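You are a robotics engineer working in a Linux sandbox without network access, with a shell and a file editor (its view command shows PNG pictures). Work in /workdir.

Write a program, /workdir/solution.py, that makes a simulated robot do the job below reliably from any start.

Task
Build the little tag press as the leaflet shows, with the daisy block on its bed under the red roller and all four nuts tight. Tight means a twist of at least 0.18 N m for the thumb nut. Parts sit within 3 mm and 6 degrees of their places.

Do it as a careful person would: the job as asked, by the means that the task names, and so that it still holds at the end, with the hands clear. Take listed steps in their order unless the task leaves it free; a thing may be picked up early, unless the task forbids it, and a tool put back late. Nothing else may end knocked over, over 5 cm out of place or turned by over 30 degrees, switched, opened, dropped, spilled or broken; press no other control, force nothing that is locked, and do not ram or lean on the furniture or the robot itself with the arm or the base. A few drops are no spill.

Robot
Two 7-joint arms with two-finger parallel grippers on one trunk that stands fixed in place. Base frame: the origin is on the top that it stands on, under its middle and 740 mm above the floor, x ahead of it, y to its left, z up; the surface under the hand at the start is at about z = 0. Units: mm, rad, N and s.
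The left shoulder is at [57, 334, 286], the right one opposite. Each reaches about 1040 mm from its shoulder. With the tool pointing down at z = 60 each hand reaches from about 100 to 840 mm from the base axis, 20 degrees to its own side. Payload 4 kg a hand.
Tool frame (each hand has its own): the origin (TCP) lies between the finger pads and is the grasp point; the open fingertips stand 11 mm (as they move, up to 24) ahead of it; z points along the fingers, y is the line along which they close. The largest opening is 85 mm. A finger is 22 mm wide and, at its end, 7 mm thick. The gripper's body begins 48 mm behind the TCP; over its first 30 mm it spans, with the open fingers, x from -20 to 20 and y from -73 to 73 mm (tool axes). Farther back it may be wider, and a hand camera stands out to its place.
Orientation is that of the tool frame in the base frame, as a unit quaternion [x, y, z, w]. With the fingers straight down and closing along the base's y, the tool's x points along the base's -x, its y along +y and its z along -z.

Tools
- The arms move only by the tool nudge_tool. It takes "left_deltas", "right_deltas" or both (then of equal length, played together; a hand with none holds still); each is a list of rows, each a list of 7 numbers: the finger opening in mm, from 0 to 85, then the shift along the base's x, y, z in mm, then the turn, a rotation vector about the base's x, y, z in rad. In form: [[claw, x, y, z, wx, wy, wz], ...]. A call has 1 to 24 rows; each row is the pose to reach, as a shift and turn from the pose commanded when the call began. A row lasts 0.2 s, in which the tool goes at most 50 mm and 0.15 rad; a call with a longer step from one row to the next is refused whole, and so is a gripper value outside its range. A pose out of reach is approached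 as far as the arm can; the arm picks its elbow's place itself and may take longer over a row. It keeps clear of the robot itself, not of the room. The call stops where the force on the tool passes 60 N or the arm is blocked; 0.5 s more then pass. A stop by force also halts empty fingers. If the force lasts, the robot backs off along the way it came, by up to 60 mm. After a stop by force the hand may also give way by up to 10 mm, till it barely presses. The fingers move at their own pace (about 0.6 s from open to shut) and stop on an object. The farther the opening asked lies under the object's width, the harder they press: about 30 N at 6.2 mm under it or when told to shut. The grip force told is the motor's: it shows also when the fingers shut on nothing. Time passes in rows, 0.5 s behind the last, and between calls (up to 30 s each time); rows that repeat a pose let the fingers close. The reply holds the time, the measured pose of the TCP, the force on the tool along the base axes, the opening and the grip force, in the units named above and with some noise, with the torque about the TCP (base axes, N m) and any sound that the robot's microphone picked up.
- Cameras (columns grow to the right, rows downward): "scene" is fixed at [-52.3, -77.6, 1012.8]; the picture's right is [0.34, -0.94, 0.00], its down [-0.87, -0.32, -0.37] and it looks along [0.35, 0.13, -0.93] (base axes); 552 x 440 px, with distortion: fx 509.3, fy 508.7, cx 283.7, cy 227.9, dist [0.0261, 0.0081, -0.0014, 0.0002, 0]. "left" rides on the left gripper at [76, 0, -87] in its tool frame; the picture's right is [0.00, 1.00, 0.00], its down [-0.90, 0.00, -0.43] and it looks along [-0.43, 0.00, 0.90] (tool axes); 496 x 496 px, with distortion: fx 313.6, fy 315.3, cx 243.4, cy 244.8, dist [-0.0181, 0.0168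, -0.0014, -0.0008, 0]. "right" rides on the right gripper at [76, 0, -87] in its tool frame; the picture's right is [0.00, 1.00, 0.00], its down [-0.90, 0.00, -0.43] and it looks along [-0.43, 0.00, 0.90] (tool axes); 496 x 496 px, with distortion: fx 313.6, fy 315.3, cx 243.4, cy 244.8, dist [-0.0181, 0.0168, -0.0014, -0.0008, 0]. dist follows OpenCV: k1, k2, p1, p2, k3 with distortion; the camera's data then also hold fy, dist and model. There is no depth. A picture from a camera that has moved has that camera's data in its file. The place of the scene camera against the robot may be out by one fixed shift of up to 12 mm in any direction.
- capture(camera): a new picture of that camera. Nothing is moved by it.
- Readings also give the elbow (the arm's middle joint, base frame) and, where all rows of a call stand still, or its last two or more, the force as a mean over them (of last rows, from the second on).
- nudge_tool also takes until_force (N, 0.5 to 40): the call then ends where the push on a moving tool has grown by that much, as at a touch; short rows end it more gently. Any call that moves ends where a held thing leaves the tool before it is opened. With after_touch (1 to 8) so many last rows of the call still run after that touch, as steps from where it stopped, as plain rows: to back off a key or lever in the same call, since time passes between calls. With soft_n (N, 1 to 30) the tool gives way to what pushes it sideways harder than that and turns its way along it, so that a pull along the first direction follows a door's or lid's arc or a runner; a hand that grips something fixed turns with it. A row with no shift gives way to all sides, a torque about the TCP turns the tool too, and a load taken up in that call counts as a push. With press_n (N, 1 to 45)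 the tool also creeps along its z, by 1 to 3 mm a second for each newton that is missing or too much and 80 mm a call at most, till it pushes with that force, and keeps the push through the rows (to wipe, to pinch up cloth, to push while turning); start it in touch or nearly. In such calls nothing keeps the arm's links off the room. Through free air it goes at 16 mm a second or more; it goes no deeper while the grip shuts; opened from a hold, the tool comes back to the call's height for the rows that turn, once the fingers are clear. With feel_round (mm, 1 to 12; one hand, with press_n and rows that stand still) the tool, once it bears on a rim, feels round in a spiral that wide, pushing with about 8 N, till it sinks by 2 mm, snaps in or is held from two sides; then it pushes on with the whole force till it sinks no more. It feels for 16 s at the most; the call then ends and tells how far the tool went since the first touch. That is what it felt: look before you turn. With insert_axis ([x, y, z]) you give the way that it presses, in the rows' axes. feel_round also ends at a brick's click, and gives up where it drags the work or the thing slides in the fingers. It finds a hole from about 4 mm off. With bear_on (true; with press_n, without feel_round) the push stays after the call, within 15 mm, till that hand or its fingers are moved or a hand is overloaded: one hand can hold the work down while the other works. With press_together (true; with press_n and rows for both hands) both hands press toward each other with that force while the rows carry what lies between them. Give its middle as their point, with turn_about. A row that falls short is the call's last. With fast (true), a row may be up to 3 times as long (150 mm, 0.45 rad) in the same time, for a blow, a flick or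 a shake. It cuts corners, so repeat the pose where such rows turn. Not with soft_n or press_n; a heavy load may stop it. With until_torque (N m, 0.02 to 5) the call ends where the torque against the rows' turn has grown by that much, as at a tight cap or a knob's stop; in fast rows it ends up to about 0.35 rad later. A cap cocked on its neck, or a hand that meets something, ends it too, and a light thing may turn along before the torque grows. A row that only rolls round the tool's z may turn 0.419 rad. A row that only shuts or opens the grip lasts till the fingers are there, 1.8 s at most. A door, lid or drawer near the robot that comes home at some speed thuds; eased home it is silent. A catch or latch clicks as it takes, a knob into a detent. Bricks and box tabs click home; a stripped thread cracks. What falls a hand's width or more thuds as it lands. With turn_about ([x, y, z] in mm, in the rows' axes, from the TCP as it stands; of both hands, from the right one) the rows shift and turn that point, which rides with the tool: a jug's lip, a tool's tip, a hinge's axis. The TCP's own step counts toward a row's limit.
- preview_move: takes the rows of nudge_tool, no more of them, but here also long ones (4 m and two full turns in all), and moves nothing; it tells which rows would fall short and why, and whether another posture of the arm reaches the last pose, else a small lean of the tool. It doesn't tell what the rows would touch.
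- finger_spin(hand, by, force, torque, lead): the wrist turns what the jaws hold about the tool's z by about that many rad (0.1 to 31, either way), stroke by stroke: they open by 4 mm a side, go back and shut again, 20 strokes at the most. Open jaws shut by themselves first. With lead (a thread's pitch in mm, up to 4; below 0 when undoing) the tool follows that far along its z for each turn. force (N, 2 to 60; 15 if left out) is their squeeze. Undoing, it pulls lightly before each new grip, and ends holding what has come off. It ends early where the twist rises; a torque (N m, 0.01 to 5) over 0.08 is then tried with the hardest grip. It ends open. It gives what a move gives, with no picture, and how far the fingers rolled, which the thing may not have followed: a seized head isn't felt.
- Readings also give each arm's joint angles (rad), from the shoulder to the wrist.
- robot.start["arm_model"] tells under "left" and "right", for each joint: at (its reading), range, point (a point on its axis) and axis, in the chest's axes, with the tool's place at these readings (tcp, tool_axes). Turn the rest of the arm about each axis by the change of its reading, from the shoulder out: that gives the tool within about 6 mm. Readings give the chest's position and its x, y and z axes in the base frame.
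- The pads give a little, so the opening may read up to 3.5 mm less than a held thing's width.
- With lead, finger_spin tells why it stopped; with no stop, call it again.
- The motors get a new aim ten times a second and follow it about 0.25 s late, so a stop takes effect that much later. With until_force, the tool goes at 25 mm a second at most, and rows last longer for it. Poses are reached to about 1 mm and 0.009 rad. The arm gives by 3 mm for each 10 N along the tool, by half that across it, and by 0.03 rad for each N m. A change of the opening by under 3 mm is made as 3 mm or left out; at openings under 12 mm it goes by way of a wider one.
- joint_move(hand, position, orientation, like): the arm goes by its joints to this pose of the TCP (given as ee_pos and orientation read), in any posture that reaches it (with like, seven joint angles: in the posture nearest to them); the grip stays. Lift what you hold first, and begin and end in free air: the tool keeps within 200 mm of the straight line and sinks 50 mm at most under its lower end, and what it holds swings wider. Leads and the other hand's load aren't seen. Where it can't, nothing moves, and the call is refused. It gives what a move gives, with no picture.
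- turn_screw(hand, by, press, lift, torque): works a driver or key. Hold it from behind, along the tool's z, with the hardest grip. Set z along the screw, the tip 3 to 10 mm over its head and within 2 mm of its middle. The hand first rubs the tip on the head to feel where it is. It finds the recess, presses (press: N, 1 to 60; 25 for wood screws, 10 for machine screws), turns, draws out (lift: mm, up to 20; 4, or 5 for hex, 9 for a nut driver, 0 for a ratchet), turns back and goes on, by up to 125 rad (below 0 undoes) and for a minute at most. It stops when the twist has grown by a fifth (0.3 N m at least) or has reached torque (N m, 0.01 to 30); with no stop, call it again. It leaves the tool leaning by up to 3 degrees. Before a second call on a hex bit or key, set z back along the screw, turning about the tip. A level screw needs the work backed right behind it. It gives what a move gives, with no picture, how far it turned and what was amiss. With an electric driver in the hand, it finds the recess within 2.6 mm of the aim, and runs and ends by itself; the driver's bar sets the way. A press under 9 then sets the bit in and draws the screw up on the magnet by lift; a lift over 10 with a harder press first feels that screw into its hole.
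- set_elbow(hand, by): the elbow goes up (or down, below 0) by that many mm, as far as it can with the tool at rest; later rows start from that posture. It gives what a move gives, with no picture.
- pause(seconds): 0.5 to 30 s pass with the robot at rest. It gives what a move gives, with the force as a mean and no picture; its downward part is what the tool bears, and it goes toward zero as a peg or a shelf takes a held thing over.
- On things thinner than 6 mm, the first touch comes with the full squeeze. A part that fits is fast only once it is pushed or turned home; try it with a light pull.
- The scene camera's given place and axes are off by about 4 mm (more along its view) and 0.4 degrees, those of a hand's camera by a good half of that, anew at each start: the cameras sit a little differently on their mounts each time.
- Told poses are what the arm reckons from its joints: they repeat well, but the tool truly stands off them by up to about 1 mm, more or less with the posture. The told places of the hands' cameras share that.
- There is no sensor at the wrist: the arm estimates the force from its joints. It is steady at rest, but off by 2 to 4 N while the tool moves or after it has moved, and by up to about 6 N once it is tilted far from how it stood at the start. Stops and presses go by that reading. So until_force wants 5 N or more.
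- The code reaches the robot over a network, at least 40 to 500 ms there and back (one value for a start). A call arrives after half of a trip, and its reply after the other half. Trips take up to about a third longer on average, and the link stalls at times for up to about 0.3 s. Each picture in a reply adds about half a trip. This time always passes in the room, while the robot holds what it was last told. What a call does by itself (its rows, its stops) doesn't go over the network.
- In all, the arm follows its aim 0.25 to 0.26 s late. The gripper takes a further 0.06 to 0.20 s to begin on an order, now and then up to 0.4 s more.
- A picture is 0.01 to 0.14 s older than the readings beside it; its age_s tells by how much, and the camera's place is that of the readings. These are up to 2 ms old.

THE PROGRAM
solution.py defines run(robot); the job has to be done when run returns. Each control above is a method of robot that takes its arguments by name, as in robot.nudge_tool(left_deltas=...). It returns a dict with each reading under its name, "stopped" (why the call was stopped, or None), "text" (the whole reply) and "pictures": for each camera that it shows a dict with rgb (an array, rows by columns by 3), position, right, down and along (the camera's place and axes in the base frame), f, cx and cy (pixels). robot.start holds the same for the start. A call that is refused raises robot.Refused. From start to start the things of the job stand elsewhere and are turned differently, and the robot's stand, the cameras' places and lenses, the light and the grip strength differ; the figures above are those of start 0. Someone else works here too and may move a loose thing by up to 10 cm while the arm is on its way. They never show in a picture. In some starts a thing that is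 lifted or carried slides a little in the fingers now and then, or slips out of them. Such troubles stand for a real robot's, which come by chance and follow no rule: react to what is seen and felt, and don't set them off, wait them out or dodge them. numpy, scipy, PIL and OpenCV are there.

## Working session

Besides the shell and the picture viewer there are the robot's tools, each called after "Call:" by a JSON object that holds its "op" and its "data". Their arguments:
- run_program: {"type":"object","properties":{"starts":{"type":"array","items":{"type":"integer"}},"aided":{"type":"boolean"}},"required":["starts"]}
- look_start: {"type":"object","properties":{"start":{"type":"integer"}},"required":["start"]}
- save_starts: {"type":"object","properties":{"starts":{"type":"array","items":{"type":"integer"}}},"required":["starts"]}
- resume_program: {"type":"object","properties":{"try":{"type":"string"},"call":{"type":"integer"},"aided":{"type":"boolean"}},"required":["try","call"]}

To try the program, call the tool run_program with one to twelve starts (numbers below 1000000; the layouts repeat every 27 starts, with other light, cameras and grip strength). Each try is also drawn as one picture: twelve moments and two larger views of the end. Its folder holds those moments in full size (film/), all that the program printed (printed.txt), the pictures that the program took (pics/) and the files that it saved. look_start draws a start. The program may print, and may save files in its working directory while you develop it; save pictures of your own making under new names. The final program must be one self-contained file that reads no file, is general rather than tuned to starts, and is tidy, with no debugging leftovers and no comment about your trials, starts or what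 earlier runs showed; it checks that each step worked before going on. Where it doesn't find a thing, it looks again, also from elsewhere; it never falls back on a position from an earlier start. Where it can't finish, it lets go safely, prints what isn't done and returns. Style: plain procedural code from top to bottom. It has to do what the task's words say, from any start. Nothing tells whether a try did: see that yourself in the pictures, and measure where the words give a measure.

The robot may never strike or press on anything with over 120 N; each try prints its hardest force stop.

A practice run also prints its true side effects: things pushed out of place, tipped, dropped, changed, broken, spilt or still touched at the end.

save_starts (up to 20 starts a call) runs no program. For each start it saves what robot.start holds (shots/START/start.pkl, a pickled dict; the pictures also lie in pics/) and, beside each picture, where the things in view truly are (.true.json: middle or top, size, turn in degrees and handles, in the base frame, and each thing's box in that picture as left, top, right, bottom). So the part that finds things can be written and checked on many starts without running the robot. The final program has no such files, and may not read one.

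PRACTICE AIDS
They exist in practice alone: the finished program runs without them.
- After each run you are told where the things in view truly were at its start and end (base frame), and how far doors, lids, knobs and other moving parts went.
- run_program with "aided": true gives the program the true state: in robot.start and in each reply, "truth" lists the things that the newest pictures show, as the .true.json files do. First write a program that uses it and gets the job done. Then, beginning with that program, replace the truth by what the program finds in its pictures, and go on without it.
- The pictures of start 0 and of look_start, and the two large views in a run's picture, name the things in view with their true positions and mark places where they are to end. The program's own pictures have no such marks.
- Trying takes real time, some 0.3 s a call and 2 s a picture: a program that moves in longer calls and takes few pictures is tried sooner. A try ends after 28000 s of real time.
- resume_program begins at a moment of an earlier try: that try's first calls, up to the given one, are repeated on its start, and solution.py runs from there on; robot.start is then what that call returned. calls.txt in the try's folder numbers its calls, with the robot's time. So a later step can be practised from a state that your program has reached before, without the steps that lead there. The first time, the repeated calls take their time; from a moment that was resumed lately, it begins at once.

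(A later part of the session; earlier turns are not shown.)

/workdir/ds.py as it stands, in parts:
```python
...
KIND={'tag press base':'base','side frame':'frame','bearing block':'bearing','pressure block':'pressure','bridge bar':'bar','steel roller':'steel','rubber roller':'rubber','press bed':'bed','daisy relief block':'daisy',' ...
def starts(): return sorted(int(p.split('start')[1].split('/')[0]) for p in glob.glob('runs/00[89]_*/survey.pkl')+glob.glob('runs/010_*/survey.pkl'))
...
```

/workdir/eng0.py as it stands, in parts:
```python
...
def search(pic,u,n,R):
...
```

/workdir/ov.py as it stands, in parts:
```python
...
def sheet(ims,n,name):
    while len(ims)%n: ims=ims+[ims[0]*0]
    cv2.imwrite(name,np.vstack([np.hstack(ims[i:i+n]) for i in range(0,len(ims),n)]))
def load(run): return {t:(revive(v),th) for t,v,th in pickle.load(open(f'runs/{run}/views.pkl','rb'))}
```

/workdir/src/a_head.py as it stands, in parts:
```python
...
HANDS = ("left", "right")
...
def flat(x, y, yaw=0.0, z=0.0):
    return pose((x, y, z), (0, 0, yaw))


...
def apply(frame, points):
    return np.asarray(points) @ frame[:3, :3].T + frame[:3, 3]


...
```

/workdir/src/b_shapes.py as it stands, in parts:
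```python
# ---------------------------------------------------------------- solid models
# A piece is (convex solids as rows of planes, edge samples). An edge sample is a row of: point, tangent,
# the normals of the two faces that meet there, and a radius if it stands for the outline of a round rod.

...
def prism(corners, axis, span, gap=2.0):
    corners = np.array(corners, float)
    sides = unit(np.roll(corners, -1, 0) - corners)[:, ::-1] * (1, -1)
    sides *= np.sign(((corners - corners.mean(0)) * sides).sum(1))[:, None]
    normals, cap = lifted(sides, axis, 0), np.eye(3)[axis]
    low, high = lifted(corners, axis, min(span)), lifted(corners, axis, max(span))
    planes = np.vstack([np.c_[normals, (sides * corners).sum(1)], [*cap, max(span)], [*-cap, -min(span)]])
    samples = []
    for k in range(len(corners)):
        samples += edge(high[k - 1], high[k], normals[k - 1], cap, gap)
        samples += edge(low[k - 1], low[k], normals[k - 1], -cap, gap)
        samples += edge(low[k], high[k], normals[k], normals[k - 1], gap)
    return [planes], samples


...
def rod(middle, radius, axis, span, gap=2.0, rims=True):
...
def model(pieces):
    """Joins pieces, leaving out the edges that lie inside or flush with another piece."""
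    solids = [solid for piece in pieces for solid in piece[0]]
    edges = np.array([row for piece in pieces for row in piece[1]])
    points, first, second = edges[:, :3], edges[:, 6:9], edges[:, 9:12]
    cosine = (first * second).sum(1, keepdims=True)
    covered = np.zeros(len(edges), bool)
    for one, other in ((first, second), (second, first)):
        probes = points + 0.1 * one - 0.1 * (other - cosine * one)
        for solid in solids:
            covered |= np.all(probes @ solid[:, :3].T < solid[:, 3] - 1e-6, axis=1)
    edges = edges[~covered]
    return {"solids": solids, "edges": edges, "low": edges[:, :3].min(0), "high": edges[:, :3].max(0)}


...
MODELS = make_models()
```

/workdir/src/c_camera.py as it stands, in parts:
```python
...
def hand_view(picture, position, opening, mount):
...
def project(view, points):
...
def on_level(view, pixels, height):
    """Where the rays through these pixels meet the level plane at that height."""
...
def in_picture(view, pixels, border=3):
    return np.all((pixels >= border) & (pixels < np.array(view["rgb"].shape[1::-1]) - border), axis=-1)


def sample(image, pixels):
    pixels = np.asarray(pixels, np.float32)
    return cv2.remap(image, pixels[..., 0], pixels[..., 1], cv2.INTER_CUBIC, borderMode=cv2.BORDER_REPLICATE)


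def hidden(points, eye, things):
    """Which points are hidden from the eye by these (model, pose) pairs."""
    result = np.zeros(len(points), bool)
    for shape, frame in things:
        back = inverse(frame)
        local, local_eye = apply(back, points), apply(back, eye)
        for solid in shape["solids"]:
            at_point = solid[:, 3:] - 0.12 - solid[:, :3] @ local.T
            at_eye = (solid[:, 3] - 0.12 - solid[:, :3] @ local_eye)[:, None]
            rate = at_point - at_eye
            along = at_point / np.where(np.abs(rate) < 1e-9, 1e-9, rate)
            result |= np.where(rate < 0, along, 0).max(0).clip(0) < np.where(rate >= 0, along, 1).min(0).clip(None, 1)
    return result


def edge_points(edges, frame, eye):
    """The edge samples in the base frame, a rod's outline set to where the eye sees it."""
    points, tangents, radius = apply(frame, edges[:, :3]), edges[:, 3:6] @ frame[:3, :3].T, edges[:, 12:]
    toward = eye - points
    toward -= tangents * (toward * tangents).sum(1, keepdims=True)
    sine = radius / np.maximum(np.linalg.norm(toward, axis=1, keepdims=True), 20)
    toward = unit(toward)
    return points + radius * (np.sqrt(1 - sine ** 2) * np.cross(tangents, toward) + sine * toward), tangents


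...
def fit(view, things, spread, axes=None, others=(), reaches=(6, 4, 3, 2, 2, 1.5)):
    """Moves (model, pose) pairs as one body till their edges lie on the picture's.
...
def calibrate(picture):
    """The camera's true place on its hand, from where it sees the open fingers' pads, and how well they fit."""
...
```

View /workdir/v/a.png

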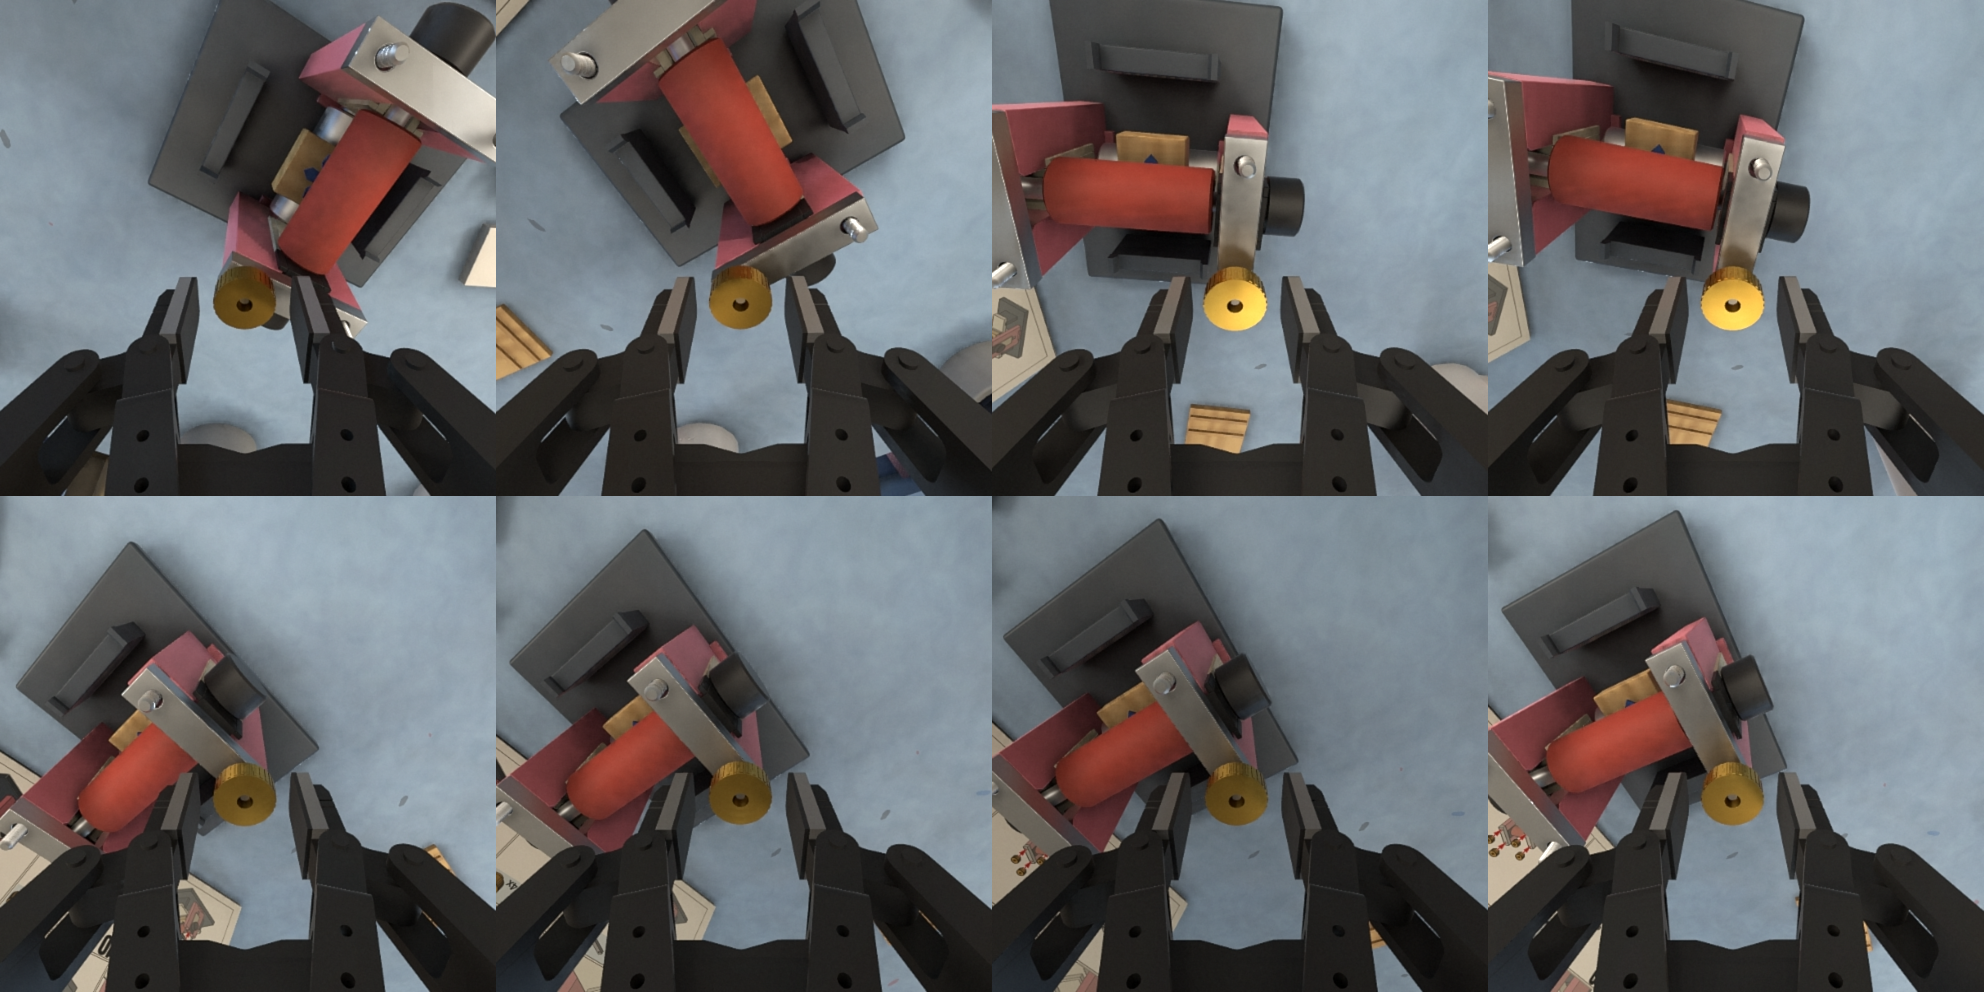

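```bash
cd /workdir
python - <<'E'
s=open('src/b_shapes.py').read()
s=s.replace('''# A piece is (convex solids as rows of planes, edge samples). An edge sample is a row of: point, tangent,
# the normals of the two faces that meet there, and a radius if it stands for the outline of a round rod.''',
'''# A piece is (convex solids, edge samples). A solid is (planes, corners). An edge sample is a row of: point,
# tangent, the normals of the two faces that meet there, and a radius if it stands for the outline of a rod.''')
s=s.replace("    return [planes], samples\n","    return [(planes, np.vstack([low, high]))], samples\n")
s=s.replace("""        for solid in solids:
            covered |= np.all(probes @ solid[:, :3].T < solid[:, 3] - 1e-6, axis=1)
    edges = edges[~covered]
    return {"solids": solids, "edges": edges, "low": edges[:, :3].min(0), "high": edges[:, :3].max(0)}""",
"""        for planes, _ in solids:
            covered |= np.all(probes @ planes[:, :3].T < planes[:, 3] - 1e-6, axis=1)
    return {"solids": solids, "edges": edges[~covered], "corners": np.vstack([corners for _, corners in solids])}""")
open('src/b_shapes.py','w').write(s)
s=open('src/c_camera.py').read()
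s=s.replace("""        for solid in shape["solids"]:
            at_point = solid[:, 3:] - 0.12 - solid[:, :3] @ local.T
            at_eye = (solid[:, 3] - 0.12 - solid[:, :3] @ local_eye)[:, None]""","""        for planes, _ in shape["solids"]:
            at_point = planes[:, 3:] - 0.12 - planes[:, :3] @ local.T
            at_eye = (planes[:, 3] - 0.12 - planes[:, :3] @ local_eye)[:, None]""")
s=s.replace('''def edge_points(edges''','''def silhouette(view, things):
    """A mask of the pixels that these (model, pose) pairs cover."""
    mask = np.zeros(view["rgb"].shape[:2], np.uint8)
    for shape, frame in things:
        for _, corners in shape["solids"]:
            pixels = np.clip(project(view, apply(frame, corners)), -2000, 2500)
            cv2.fillConvexPoly(mask, cv2.convexHull(np.round(pixels * 4).astype(np.int32)), 1, shift=2)
    return mask


def edge_points(edges''')
open('src/c_camera.py','w').write(s)
E
cat > col.py <<'E'
from ov import *
import ds
def tpose(t):
    k=ds.KIND[t['name']];r=k in('steel','rubber')
    return k,flat(*t['centre'][:2],np.radians(t['yaw']+90*r),t['centre'][2] if r else 0)
def views(d):
    mount={h:calibrate(d['start']['pictures'][h])[0] for h in HANDS}
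    return [hand_view(v['pic'],v['reply'][v['hand']+'_ee_pos'],85,mount[v['hand']]) for v in d['views']]
def table_colour(view):
    grid=np.mgrid[4:496:8,4:496:8].reshape(2,-1).T
    P=on_level(view,grid,0)
    ok=(P[:,0]>20)&(P[:,0]<850)&(np.abs(P[:,1])<560)&(silhouette(view,view['blockers'])[grid[:,1],grid[:,0]]==0)
    c=np.log(view['image'][grid[ok,1],grid[ok,0]]+4)
    c=c[c.mean(1)>np.percentile(c.mean(1),15)]
    b=c[:,2]-c[:,0]
    return np.median(c[(b>np.percentile(b,70))&(b<np.percentile(b,95))],0)
if __name__=='__main__':
  R=[];tiles={}
  for i in ds.starts():
    d=ds.load(i);T=[tpose(t) for t in d['all'] if t['name'] in ds.KIND]
    for n,v in enumerate(views(d)):
        tc=table_colour(v);L=np.log(v['image']+4)-tc
        R.append(('table',i,n,0,0,tc,None))
        for k,p in T:
            u=project(v,apply(p,MODELS[k]['corners']))
            if not in_picture(v,u).all(): continue
            m=silhouette(v,[(MODELS[k],p)])
            if (m&silhouette(v,v['blockers'])).any(): continue
            mo,s,c=fit(v,[(MODELS[k],p)],(3,3,.1,1e-4,1e-4,.03),reaches=(3,2,2,1.5))
            m=cv2.erode(silhouette(v,[(MODELS[k],mo@p)]),np.ones((3,3)))
            if m.sum()<5: continue
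            R.append((k,i,n,s,np.linalg.norm((mo@p-p)[:2,3]),np.median(L[m>0],0),L[m>0][::max(1,int(m.sum())//40)]))
  pickle.dump(R,open('col.pkl','wb'))
  for k in ['table']+list(ds.KIND.values()):
    r=[x for x in R if x[0]==k and (k=='table' or x[3]>0.5)]
    c=np.array([x[5] for x in r]);f=np.c_[c[:,0]-c[:,1],c[:,2]-c[:,1],c.mean(1)]
    print(k,len(r),sum(x[0]==k for x in R),'share',np.percentile([x[3] for x in r],[5,50]).round(2),'err',np.percentile([x[4] for x in r],[50,95]).round(1),*[np.percentile(f[:,j],[1,10,50,90,99]).round(2) for j in range(3)])
E
time python col.py
```

```text
table 240 240 share [0. 0.] err [0. 0.] [-0.19 -0.16 -0.09 -0.06  0.04] [-0.05  0.02  0.07  0.1   0.13] [4.65 4.83 5.01 5.2  5.3 ]
base 44 44 share [0.69 0.83] err [1.3 2.8] [0.06 0.08 0.09 0.1  0.1 ] [-0.1  -0.09 -0.08 -0.07 -0.05] [-0.68 -0.61 -0.54 -0.46 -0.36]
frame 88 89 share [0.74 0.88] err [1.4 3.2] [0.42 0.49 0.56 0.61 0.64] [-0.05 -0.02  0.02  0.08  0.11] [-0.45 -0.35 -0.25 -0.13 -0.01]
bearing 156 156 share [0.73 0.85] err [1.4 2.9] [0.09 0.12 0.16 0.18 0.19] [-0.27 -0.26 -0.23 -0.17 -0.13] [-0.26 -0.14 -0.01  0.15  0.25]
pressure 160 161 share [0.75 0.86] err [1.5 3.3] [0.08 0.1  0.13 0.15 0.17] [-0.16 -0.15 -0.13 -0.09 -0.04] [-1.22 -1.08 -0.78 -0.61 -0.44]
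bar 140 142 share [0.69 0.92] err [1.7 3.3] [0.   0.09 0.12 0.14 0.14] [-0.15 -0.13 -0.11 -0.09 -0.04] [-0.28 -0.03  0.23  0.43  0.56]
steel 63 63 share [0.61 0.73] err [1.5 2.9] [0.08 0.09 0.12 0.13 0.15] [-0.14 -0.12 -0.09 -0.04  0.01] [-0.11 -0.04  0.14  0.28  0.32]
rubber 51 51 share [0.71 0.81] err [1.4 2.9] [0.71 0.75 0.81 0.86 0.87] [-0.27 -0.26 -0.24 -0.21 -0.19] [-0.66 -0.59 -0.51 -0.42 -0.37]
bed 54 54 share [0.62 0.72] err [1.7 3. ] [0.08 0.11 0.14 0.16 0.16] [-0.17 -0.17 -0.16 -0.13 -0.08] [0.22 0.26 0.32 0.38 0.46]
daisy 76 78 share [0.83 0.92] err [1.6 3.1] [0.25 0.26 0.28 0.3  0.31] [-0.42 -0.38 -0.35 -0.32 -0.27] [-0.26 -0.15 -0.06 -0.01  0.04]
nut 270 273 share [0.81 0.95] err [1.7 3.5] [0.08 0.14 0.32 0.36 0.38] [-0.94 -0.9  -0.84 -0.56 -0.27] [-0.75 -0.56 -0.11  0.28  0.4 ]
real	0m40.787s
user	0m32.272s
sys	0m10.484s
```

```bash
cd /workdir; cat > gm.py <<'E'
from col import *
tiles=[]
gx,gy=np.mgrid[-100:1100:5,-750:750:5]
P=np.stack([gx,gy,0*gx],-1).astype(float)
for i in [0,1,2,6,9,11,15,19,21,22,24,14]:
    d=ds.load(i);best=np.full(gx.shape,9.);rgb=np.zeros(gx.shape+(3,))
    for v in views(d):
        tc=table_colour(v);L=np.log(v['image']+4)-tc
        f=np.dstack([L[...,0]-L[...,1],L[...,2]-L[...,1],L.mean(2)])
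        u=project(v,P);ok=in_picture(v,u)&(sample(silhouette(v,v['blockers']),u)==0)&((P-v['camera'][:3,3])@v['camera'][:3,2]>50)
        s=sample(f.astype(np.float32),u);dist=np.maximum(np.abs(s[...,0]-s[...,1])/0.1,np.abs(s[...,0]+s[...,1])/0.12)
        dist=np.maximum(dist,np.abs(s[...,2])/0.6)
        w=ok&(dist<best);best[w]=dist[w];rgb[w]=(np.exp(sample(L.astype(np.float32),u))*[120,140,160])[w]
    im=np.clip(rgb,0,255).astype(np.uint8)[...,::-1].copy();im[best<1]=(im[best<1]*0.5+[120,30,0]).astype(np.uint8)
    im=cv2.resize(im[::-1,::-1],None,fx=1.6,fy=1.6);cv2.putText(im,str(i),(5,20),0,0.7,(255,255,255),2);tiles.append(im)
sheet(tiles,4,'v/a.png')
E
python gm.py
```

```text
(no output)
```

View /workdir/v/a.png

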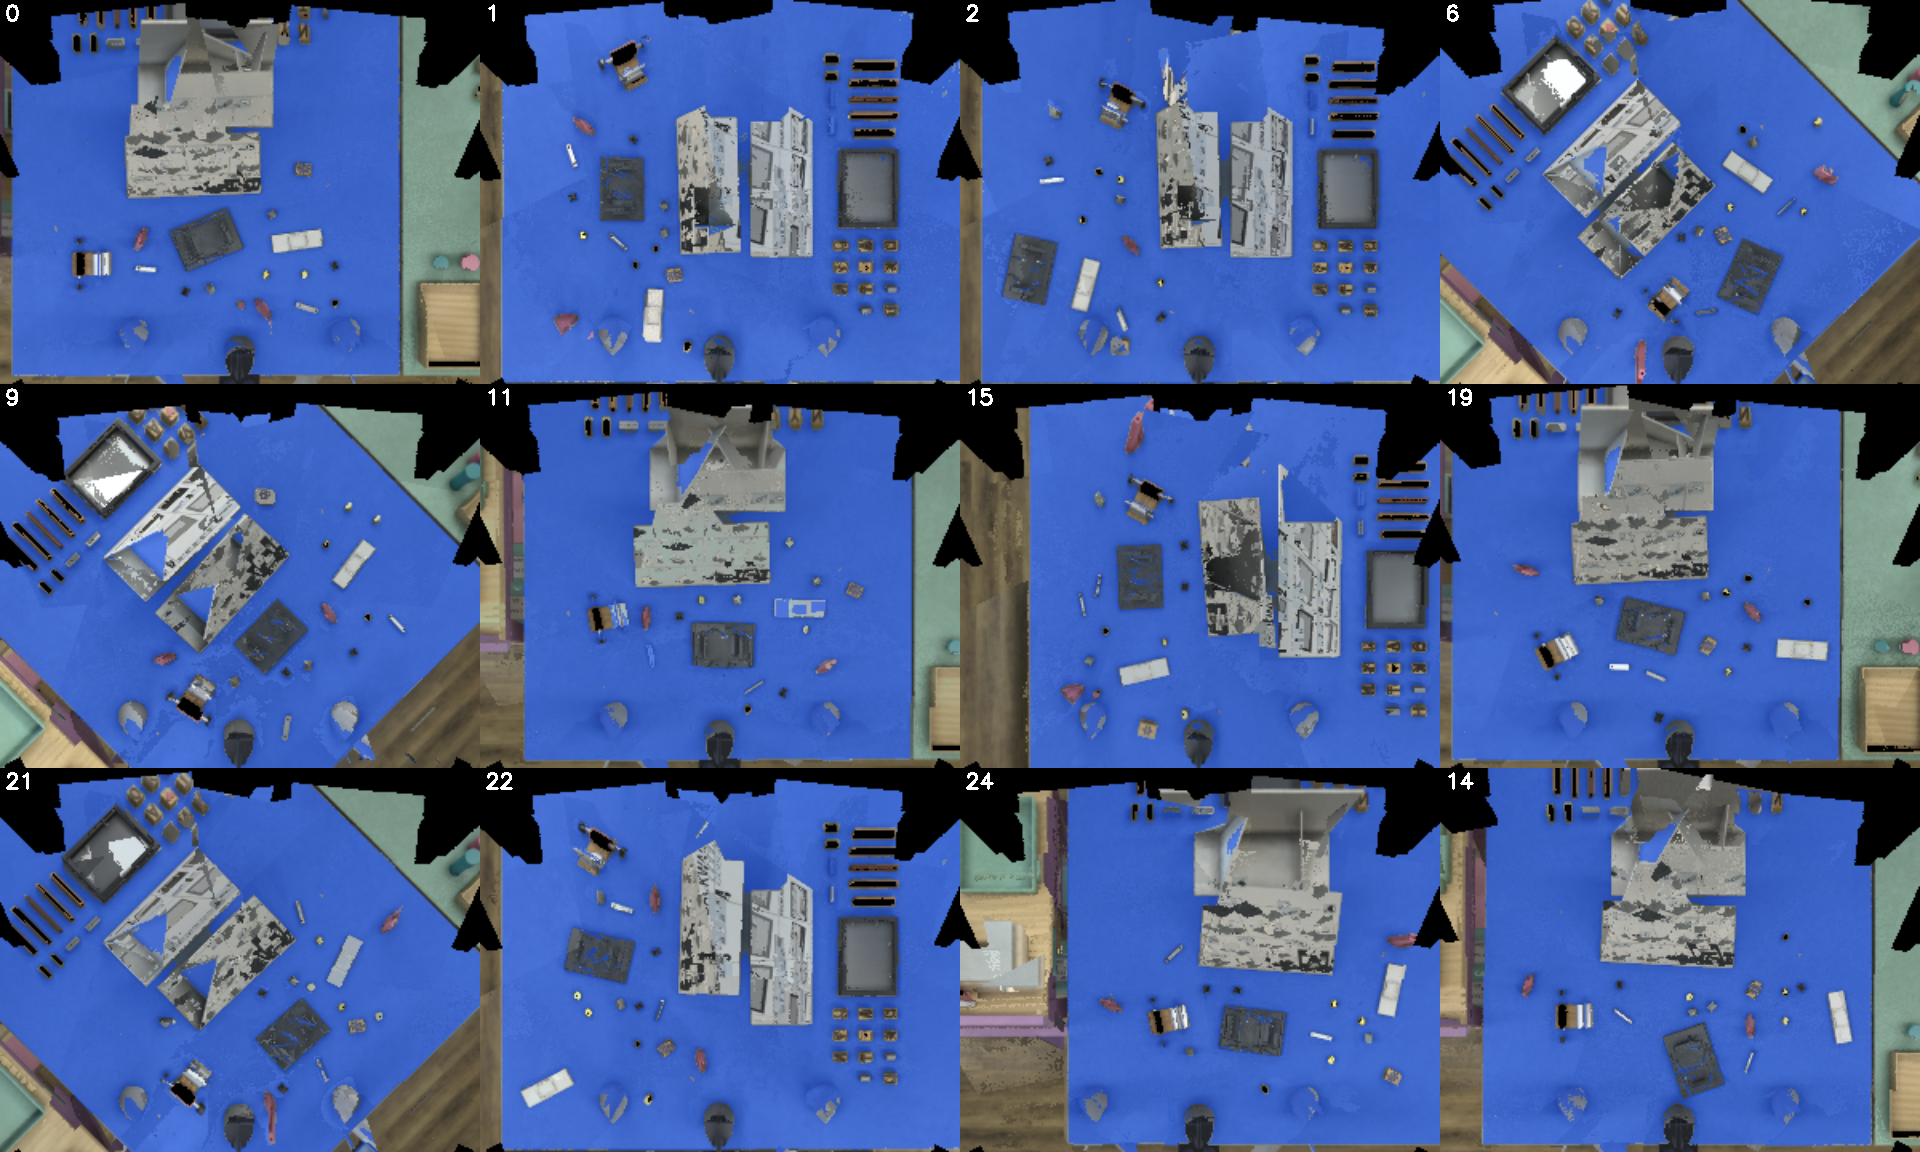

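```bash
cd /workdir && ls -la . src runs | head -120 && wc -l src/*.py *.py
```

```text
.:
total 864
drwxr-xr-x  8 agent agent   4096 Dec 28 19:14 .
drwxr-xr-x 22 root  root    4096 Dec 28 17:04 ..
-rw-r--r--  1 agent agent 711474 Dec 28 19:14 col.pkl
-rw-r--r--  1 agent agent   2044 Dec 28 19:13 col.py
-rw-r--r--  1 agent agent    400 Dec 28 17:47 d2.py
-rw-r--r--  1 agent agent   1011 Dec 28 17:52 d3.py
-rw-r--r--  1 agent agent   2316 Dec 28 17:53 d4.py
-rw-r--r--  1 agent agent    334 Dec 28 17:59 d5.py
-rw-r--r--  1 agent agent   1050 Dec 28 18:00 d6.py
-rw-r--r--  1 agent agent   5695 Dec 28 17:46 dims.py
-rw-r--r--  1 agent agent   1597 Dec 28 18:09 ds.py
-rw-r--r--  1 agent agent   3777 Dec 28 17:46 eng0.py
-rw-r--r--  1 agent agent   1886 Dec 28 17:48 ex1.py
-rw-r--r--  1 agent agent   1001 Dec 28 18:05 ex2.py
-rw-r--r--  1 agent agent   7101 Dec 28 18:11 ex3.py
-rw-r--r--  1 agent agent  10600 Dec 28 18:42 ex4.py
-rw-r--r--  1 agent agent   1035 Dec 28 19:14 gm.py
-rw-r--r--  1 agent agent   1316 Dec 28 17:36 lib0.py
-rw-r--r--  1 agent agent      0 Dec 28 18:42 log.txt
-rw-r--r--  1 agent agent    943 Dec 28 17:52 meas.py
-rw-r--r--  1 agent agent   1202 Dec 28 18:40 ov.py
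drwxr-xr-x  2 agent agent   4096 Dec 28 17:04 pics
-rw-r--r--  1 agent agent   1873 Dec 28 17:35 plotlay.py
drwxr-xr-x 37 agent agent   4096 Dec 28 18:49 runs
drwxr-xr-x 42 agent agent   4096 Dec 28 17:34 shots
-rw-r--r--  1 agent agent  33126 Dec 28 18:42 solution.py
drwxr-xr-x  2 agent agent   4096 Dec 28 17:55 src
drwxr-xr-x  3 agent agent   4096 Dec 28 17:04 start0
drwxr-xr-x  2 agent agent   4096 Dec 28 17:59 v
-rw-r--r--  1 agent agent    815 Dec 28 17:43 vis0.py

runs:
total 148
drwxr-xr-x 37 agent agent 4096 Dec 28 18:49 .
drwxr-xr-x  8 agent agent 4096 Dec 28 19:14 ..
drwxr-xr-x  4 agent agent 4096 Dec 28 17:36 003_start11
drwxr-xr-x  4 agent agent 4096 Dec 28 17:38 004_start11
drwxr-xr-x  4 agent agent 4096 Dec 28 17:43 005_start0
drwxr-xr-x  4 agent agent 4096 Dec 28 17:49 006_start7
drwxr-xr-x  4 agent agent 4096 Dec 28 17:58 007_start1
drwxr-xr-x  4 agent agent 4096 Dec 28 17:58 007_start11
drwxr-xr-x  4 agent agent 4096 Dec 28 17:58 007_start6
drwxr-xr-x  4 agent agent 4096 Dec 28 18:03 008_start0
drwxr-xr-x  4 agent agent 4096 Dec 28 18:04 008_start1
drwxr-xr-x  4 agent agent 4096 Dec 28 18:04 008_start10
drwxr-xr-x  4 agent agent 4096 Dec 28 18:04 008_start11
drwxr-xr-x  4 agent agent 4096 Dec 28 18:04 008_start2
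drwxr-xr-x  4 agent agent 4096 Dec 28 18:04 008_start3
drwxr-xr-x  4 agent agent 4096 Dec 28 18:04 008_start4
drwxr-xr-x  4 agent agent 4096 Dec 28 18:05 008_start5
drwxr-xr-x  4 agent agent 4096 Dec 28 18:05 008_start6
drwxr-xr-x  4 agent agent 4096 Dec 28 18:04 008_start7
drwxr-xr-x  4 agent agent 4096 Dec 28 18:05 008_start8
drwxr-xr-x  4 agent agent 4096 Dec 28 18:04 008_start9
drwxr-xr-x  4 agent agent 4096 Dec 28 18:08 009_start12
drwxr-xr-x  4 agent agent 4096 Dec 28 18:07 009_start13
drwxr-xr-x  4 agent agent 4096 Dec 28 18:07 009_start14
drwxr-xr-x  4 agent agent 4096 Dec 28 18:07 009_start15
drwxr-xr-x  4 agent agent 4096 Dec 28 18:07 009_start16
drwxr-xr-x  4 agent agent 4096 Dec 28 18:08 009_start17
drwxr-xr-x  4 agent agent 4096 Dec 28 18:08 009_start18
drwxr-xr-x  4 agent agent 4096 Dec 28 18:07 009_start19
drwxr-xr-x  4 agent agent 4096 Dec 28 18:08 009_start21
drwxr-xr-x  4 agent agent 4096 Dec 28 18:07 009_start22
drwxr-xr-x  4 agent agent 4096 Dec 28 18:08 009_start24
drwxr-xr-x  4 agent agent 4096 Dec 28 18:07 009_start25
drwxr-xr-x  4 agent agent 4096 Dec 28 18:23 011_start20
drwxr-xr-x  4 agent agent 4096 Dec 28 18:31 011_start23
drwxr-xr-x  4 agent agent 4096 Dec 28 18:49 012_start23
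drwxr-xr-x  4 agent agent 4096 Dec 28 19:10 013_start23

src:
total 40
drwxr-xr-x 2 agent agent  4096 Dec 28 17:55 .
drwxr-xr-x 8 agent agent  4096 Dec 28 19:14 ..
-rw-r--r-- 1 agent agent  1677 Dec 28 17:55 a_head.py
-rw-r--r-- 1 agent agent  6271 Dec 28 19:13 b_shapes.py
-rw-r--r-- 1 agent agent 10568 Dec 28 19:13 c_camera.py
-rw-r--r-- 1 agent agent  4468 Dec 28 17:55 e_arm.py
    71 src/a_head.py
   121 src/b_shapes.py
   199 src/c_camera.py
   111 src/e_arm.py
    37 col.py
     9 d2.py
    20 d3.py
    40 d4.py
     7 d5.py
    17 d6.py
    77 dims.py
    27 ds.py
    70 eng0.py
    32 ex1.py
    17 ex2.py
   107 ex3.py
   130 ex4.py
    16 gm.py
    32 lib0.py
    16 meas.py
    21 ov.py
    34 plotlay.py
   623 solution.py
    15 vis0.py
  1849 total
```

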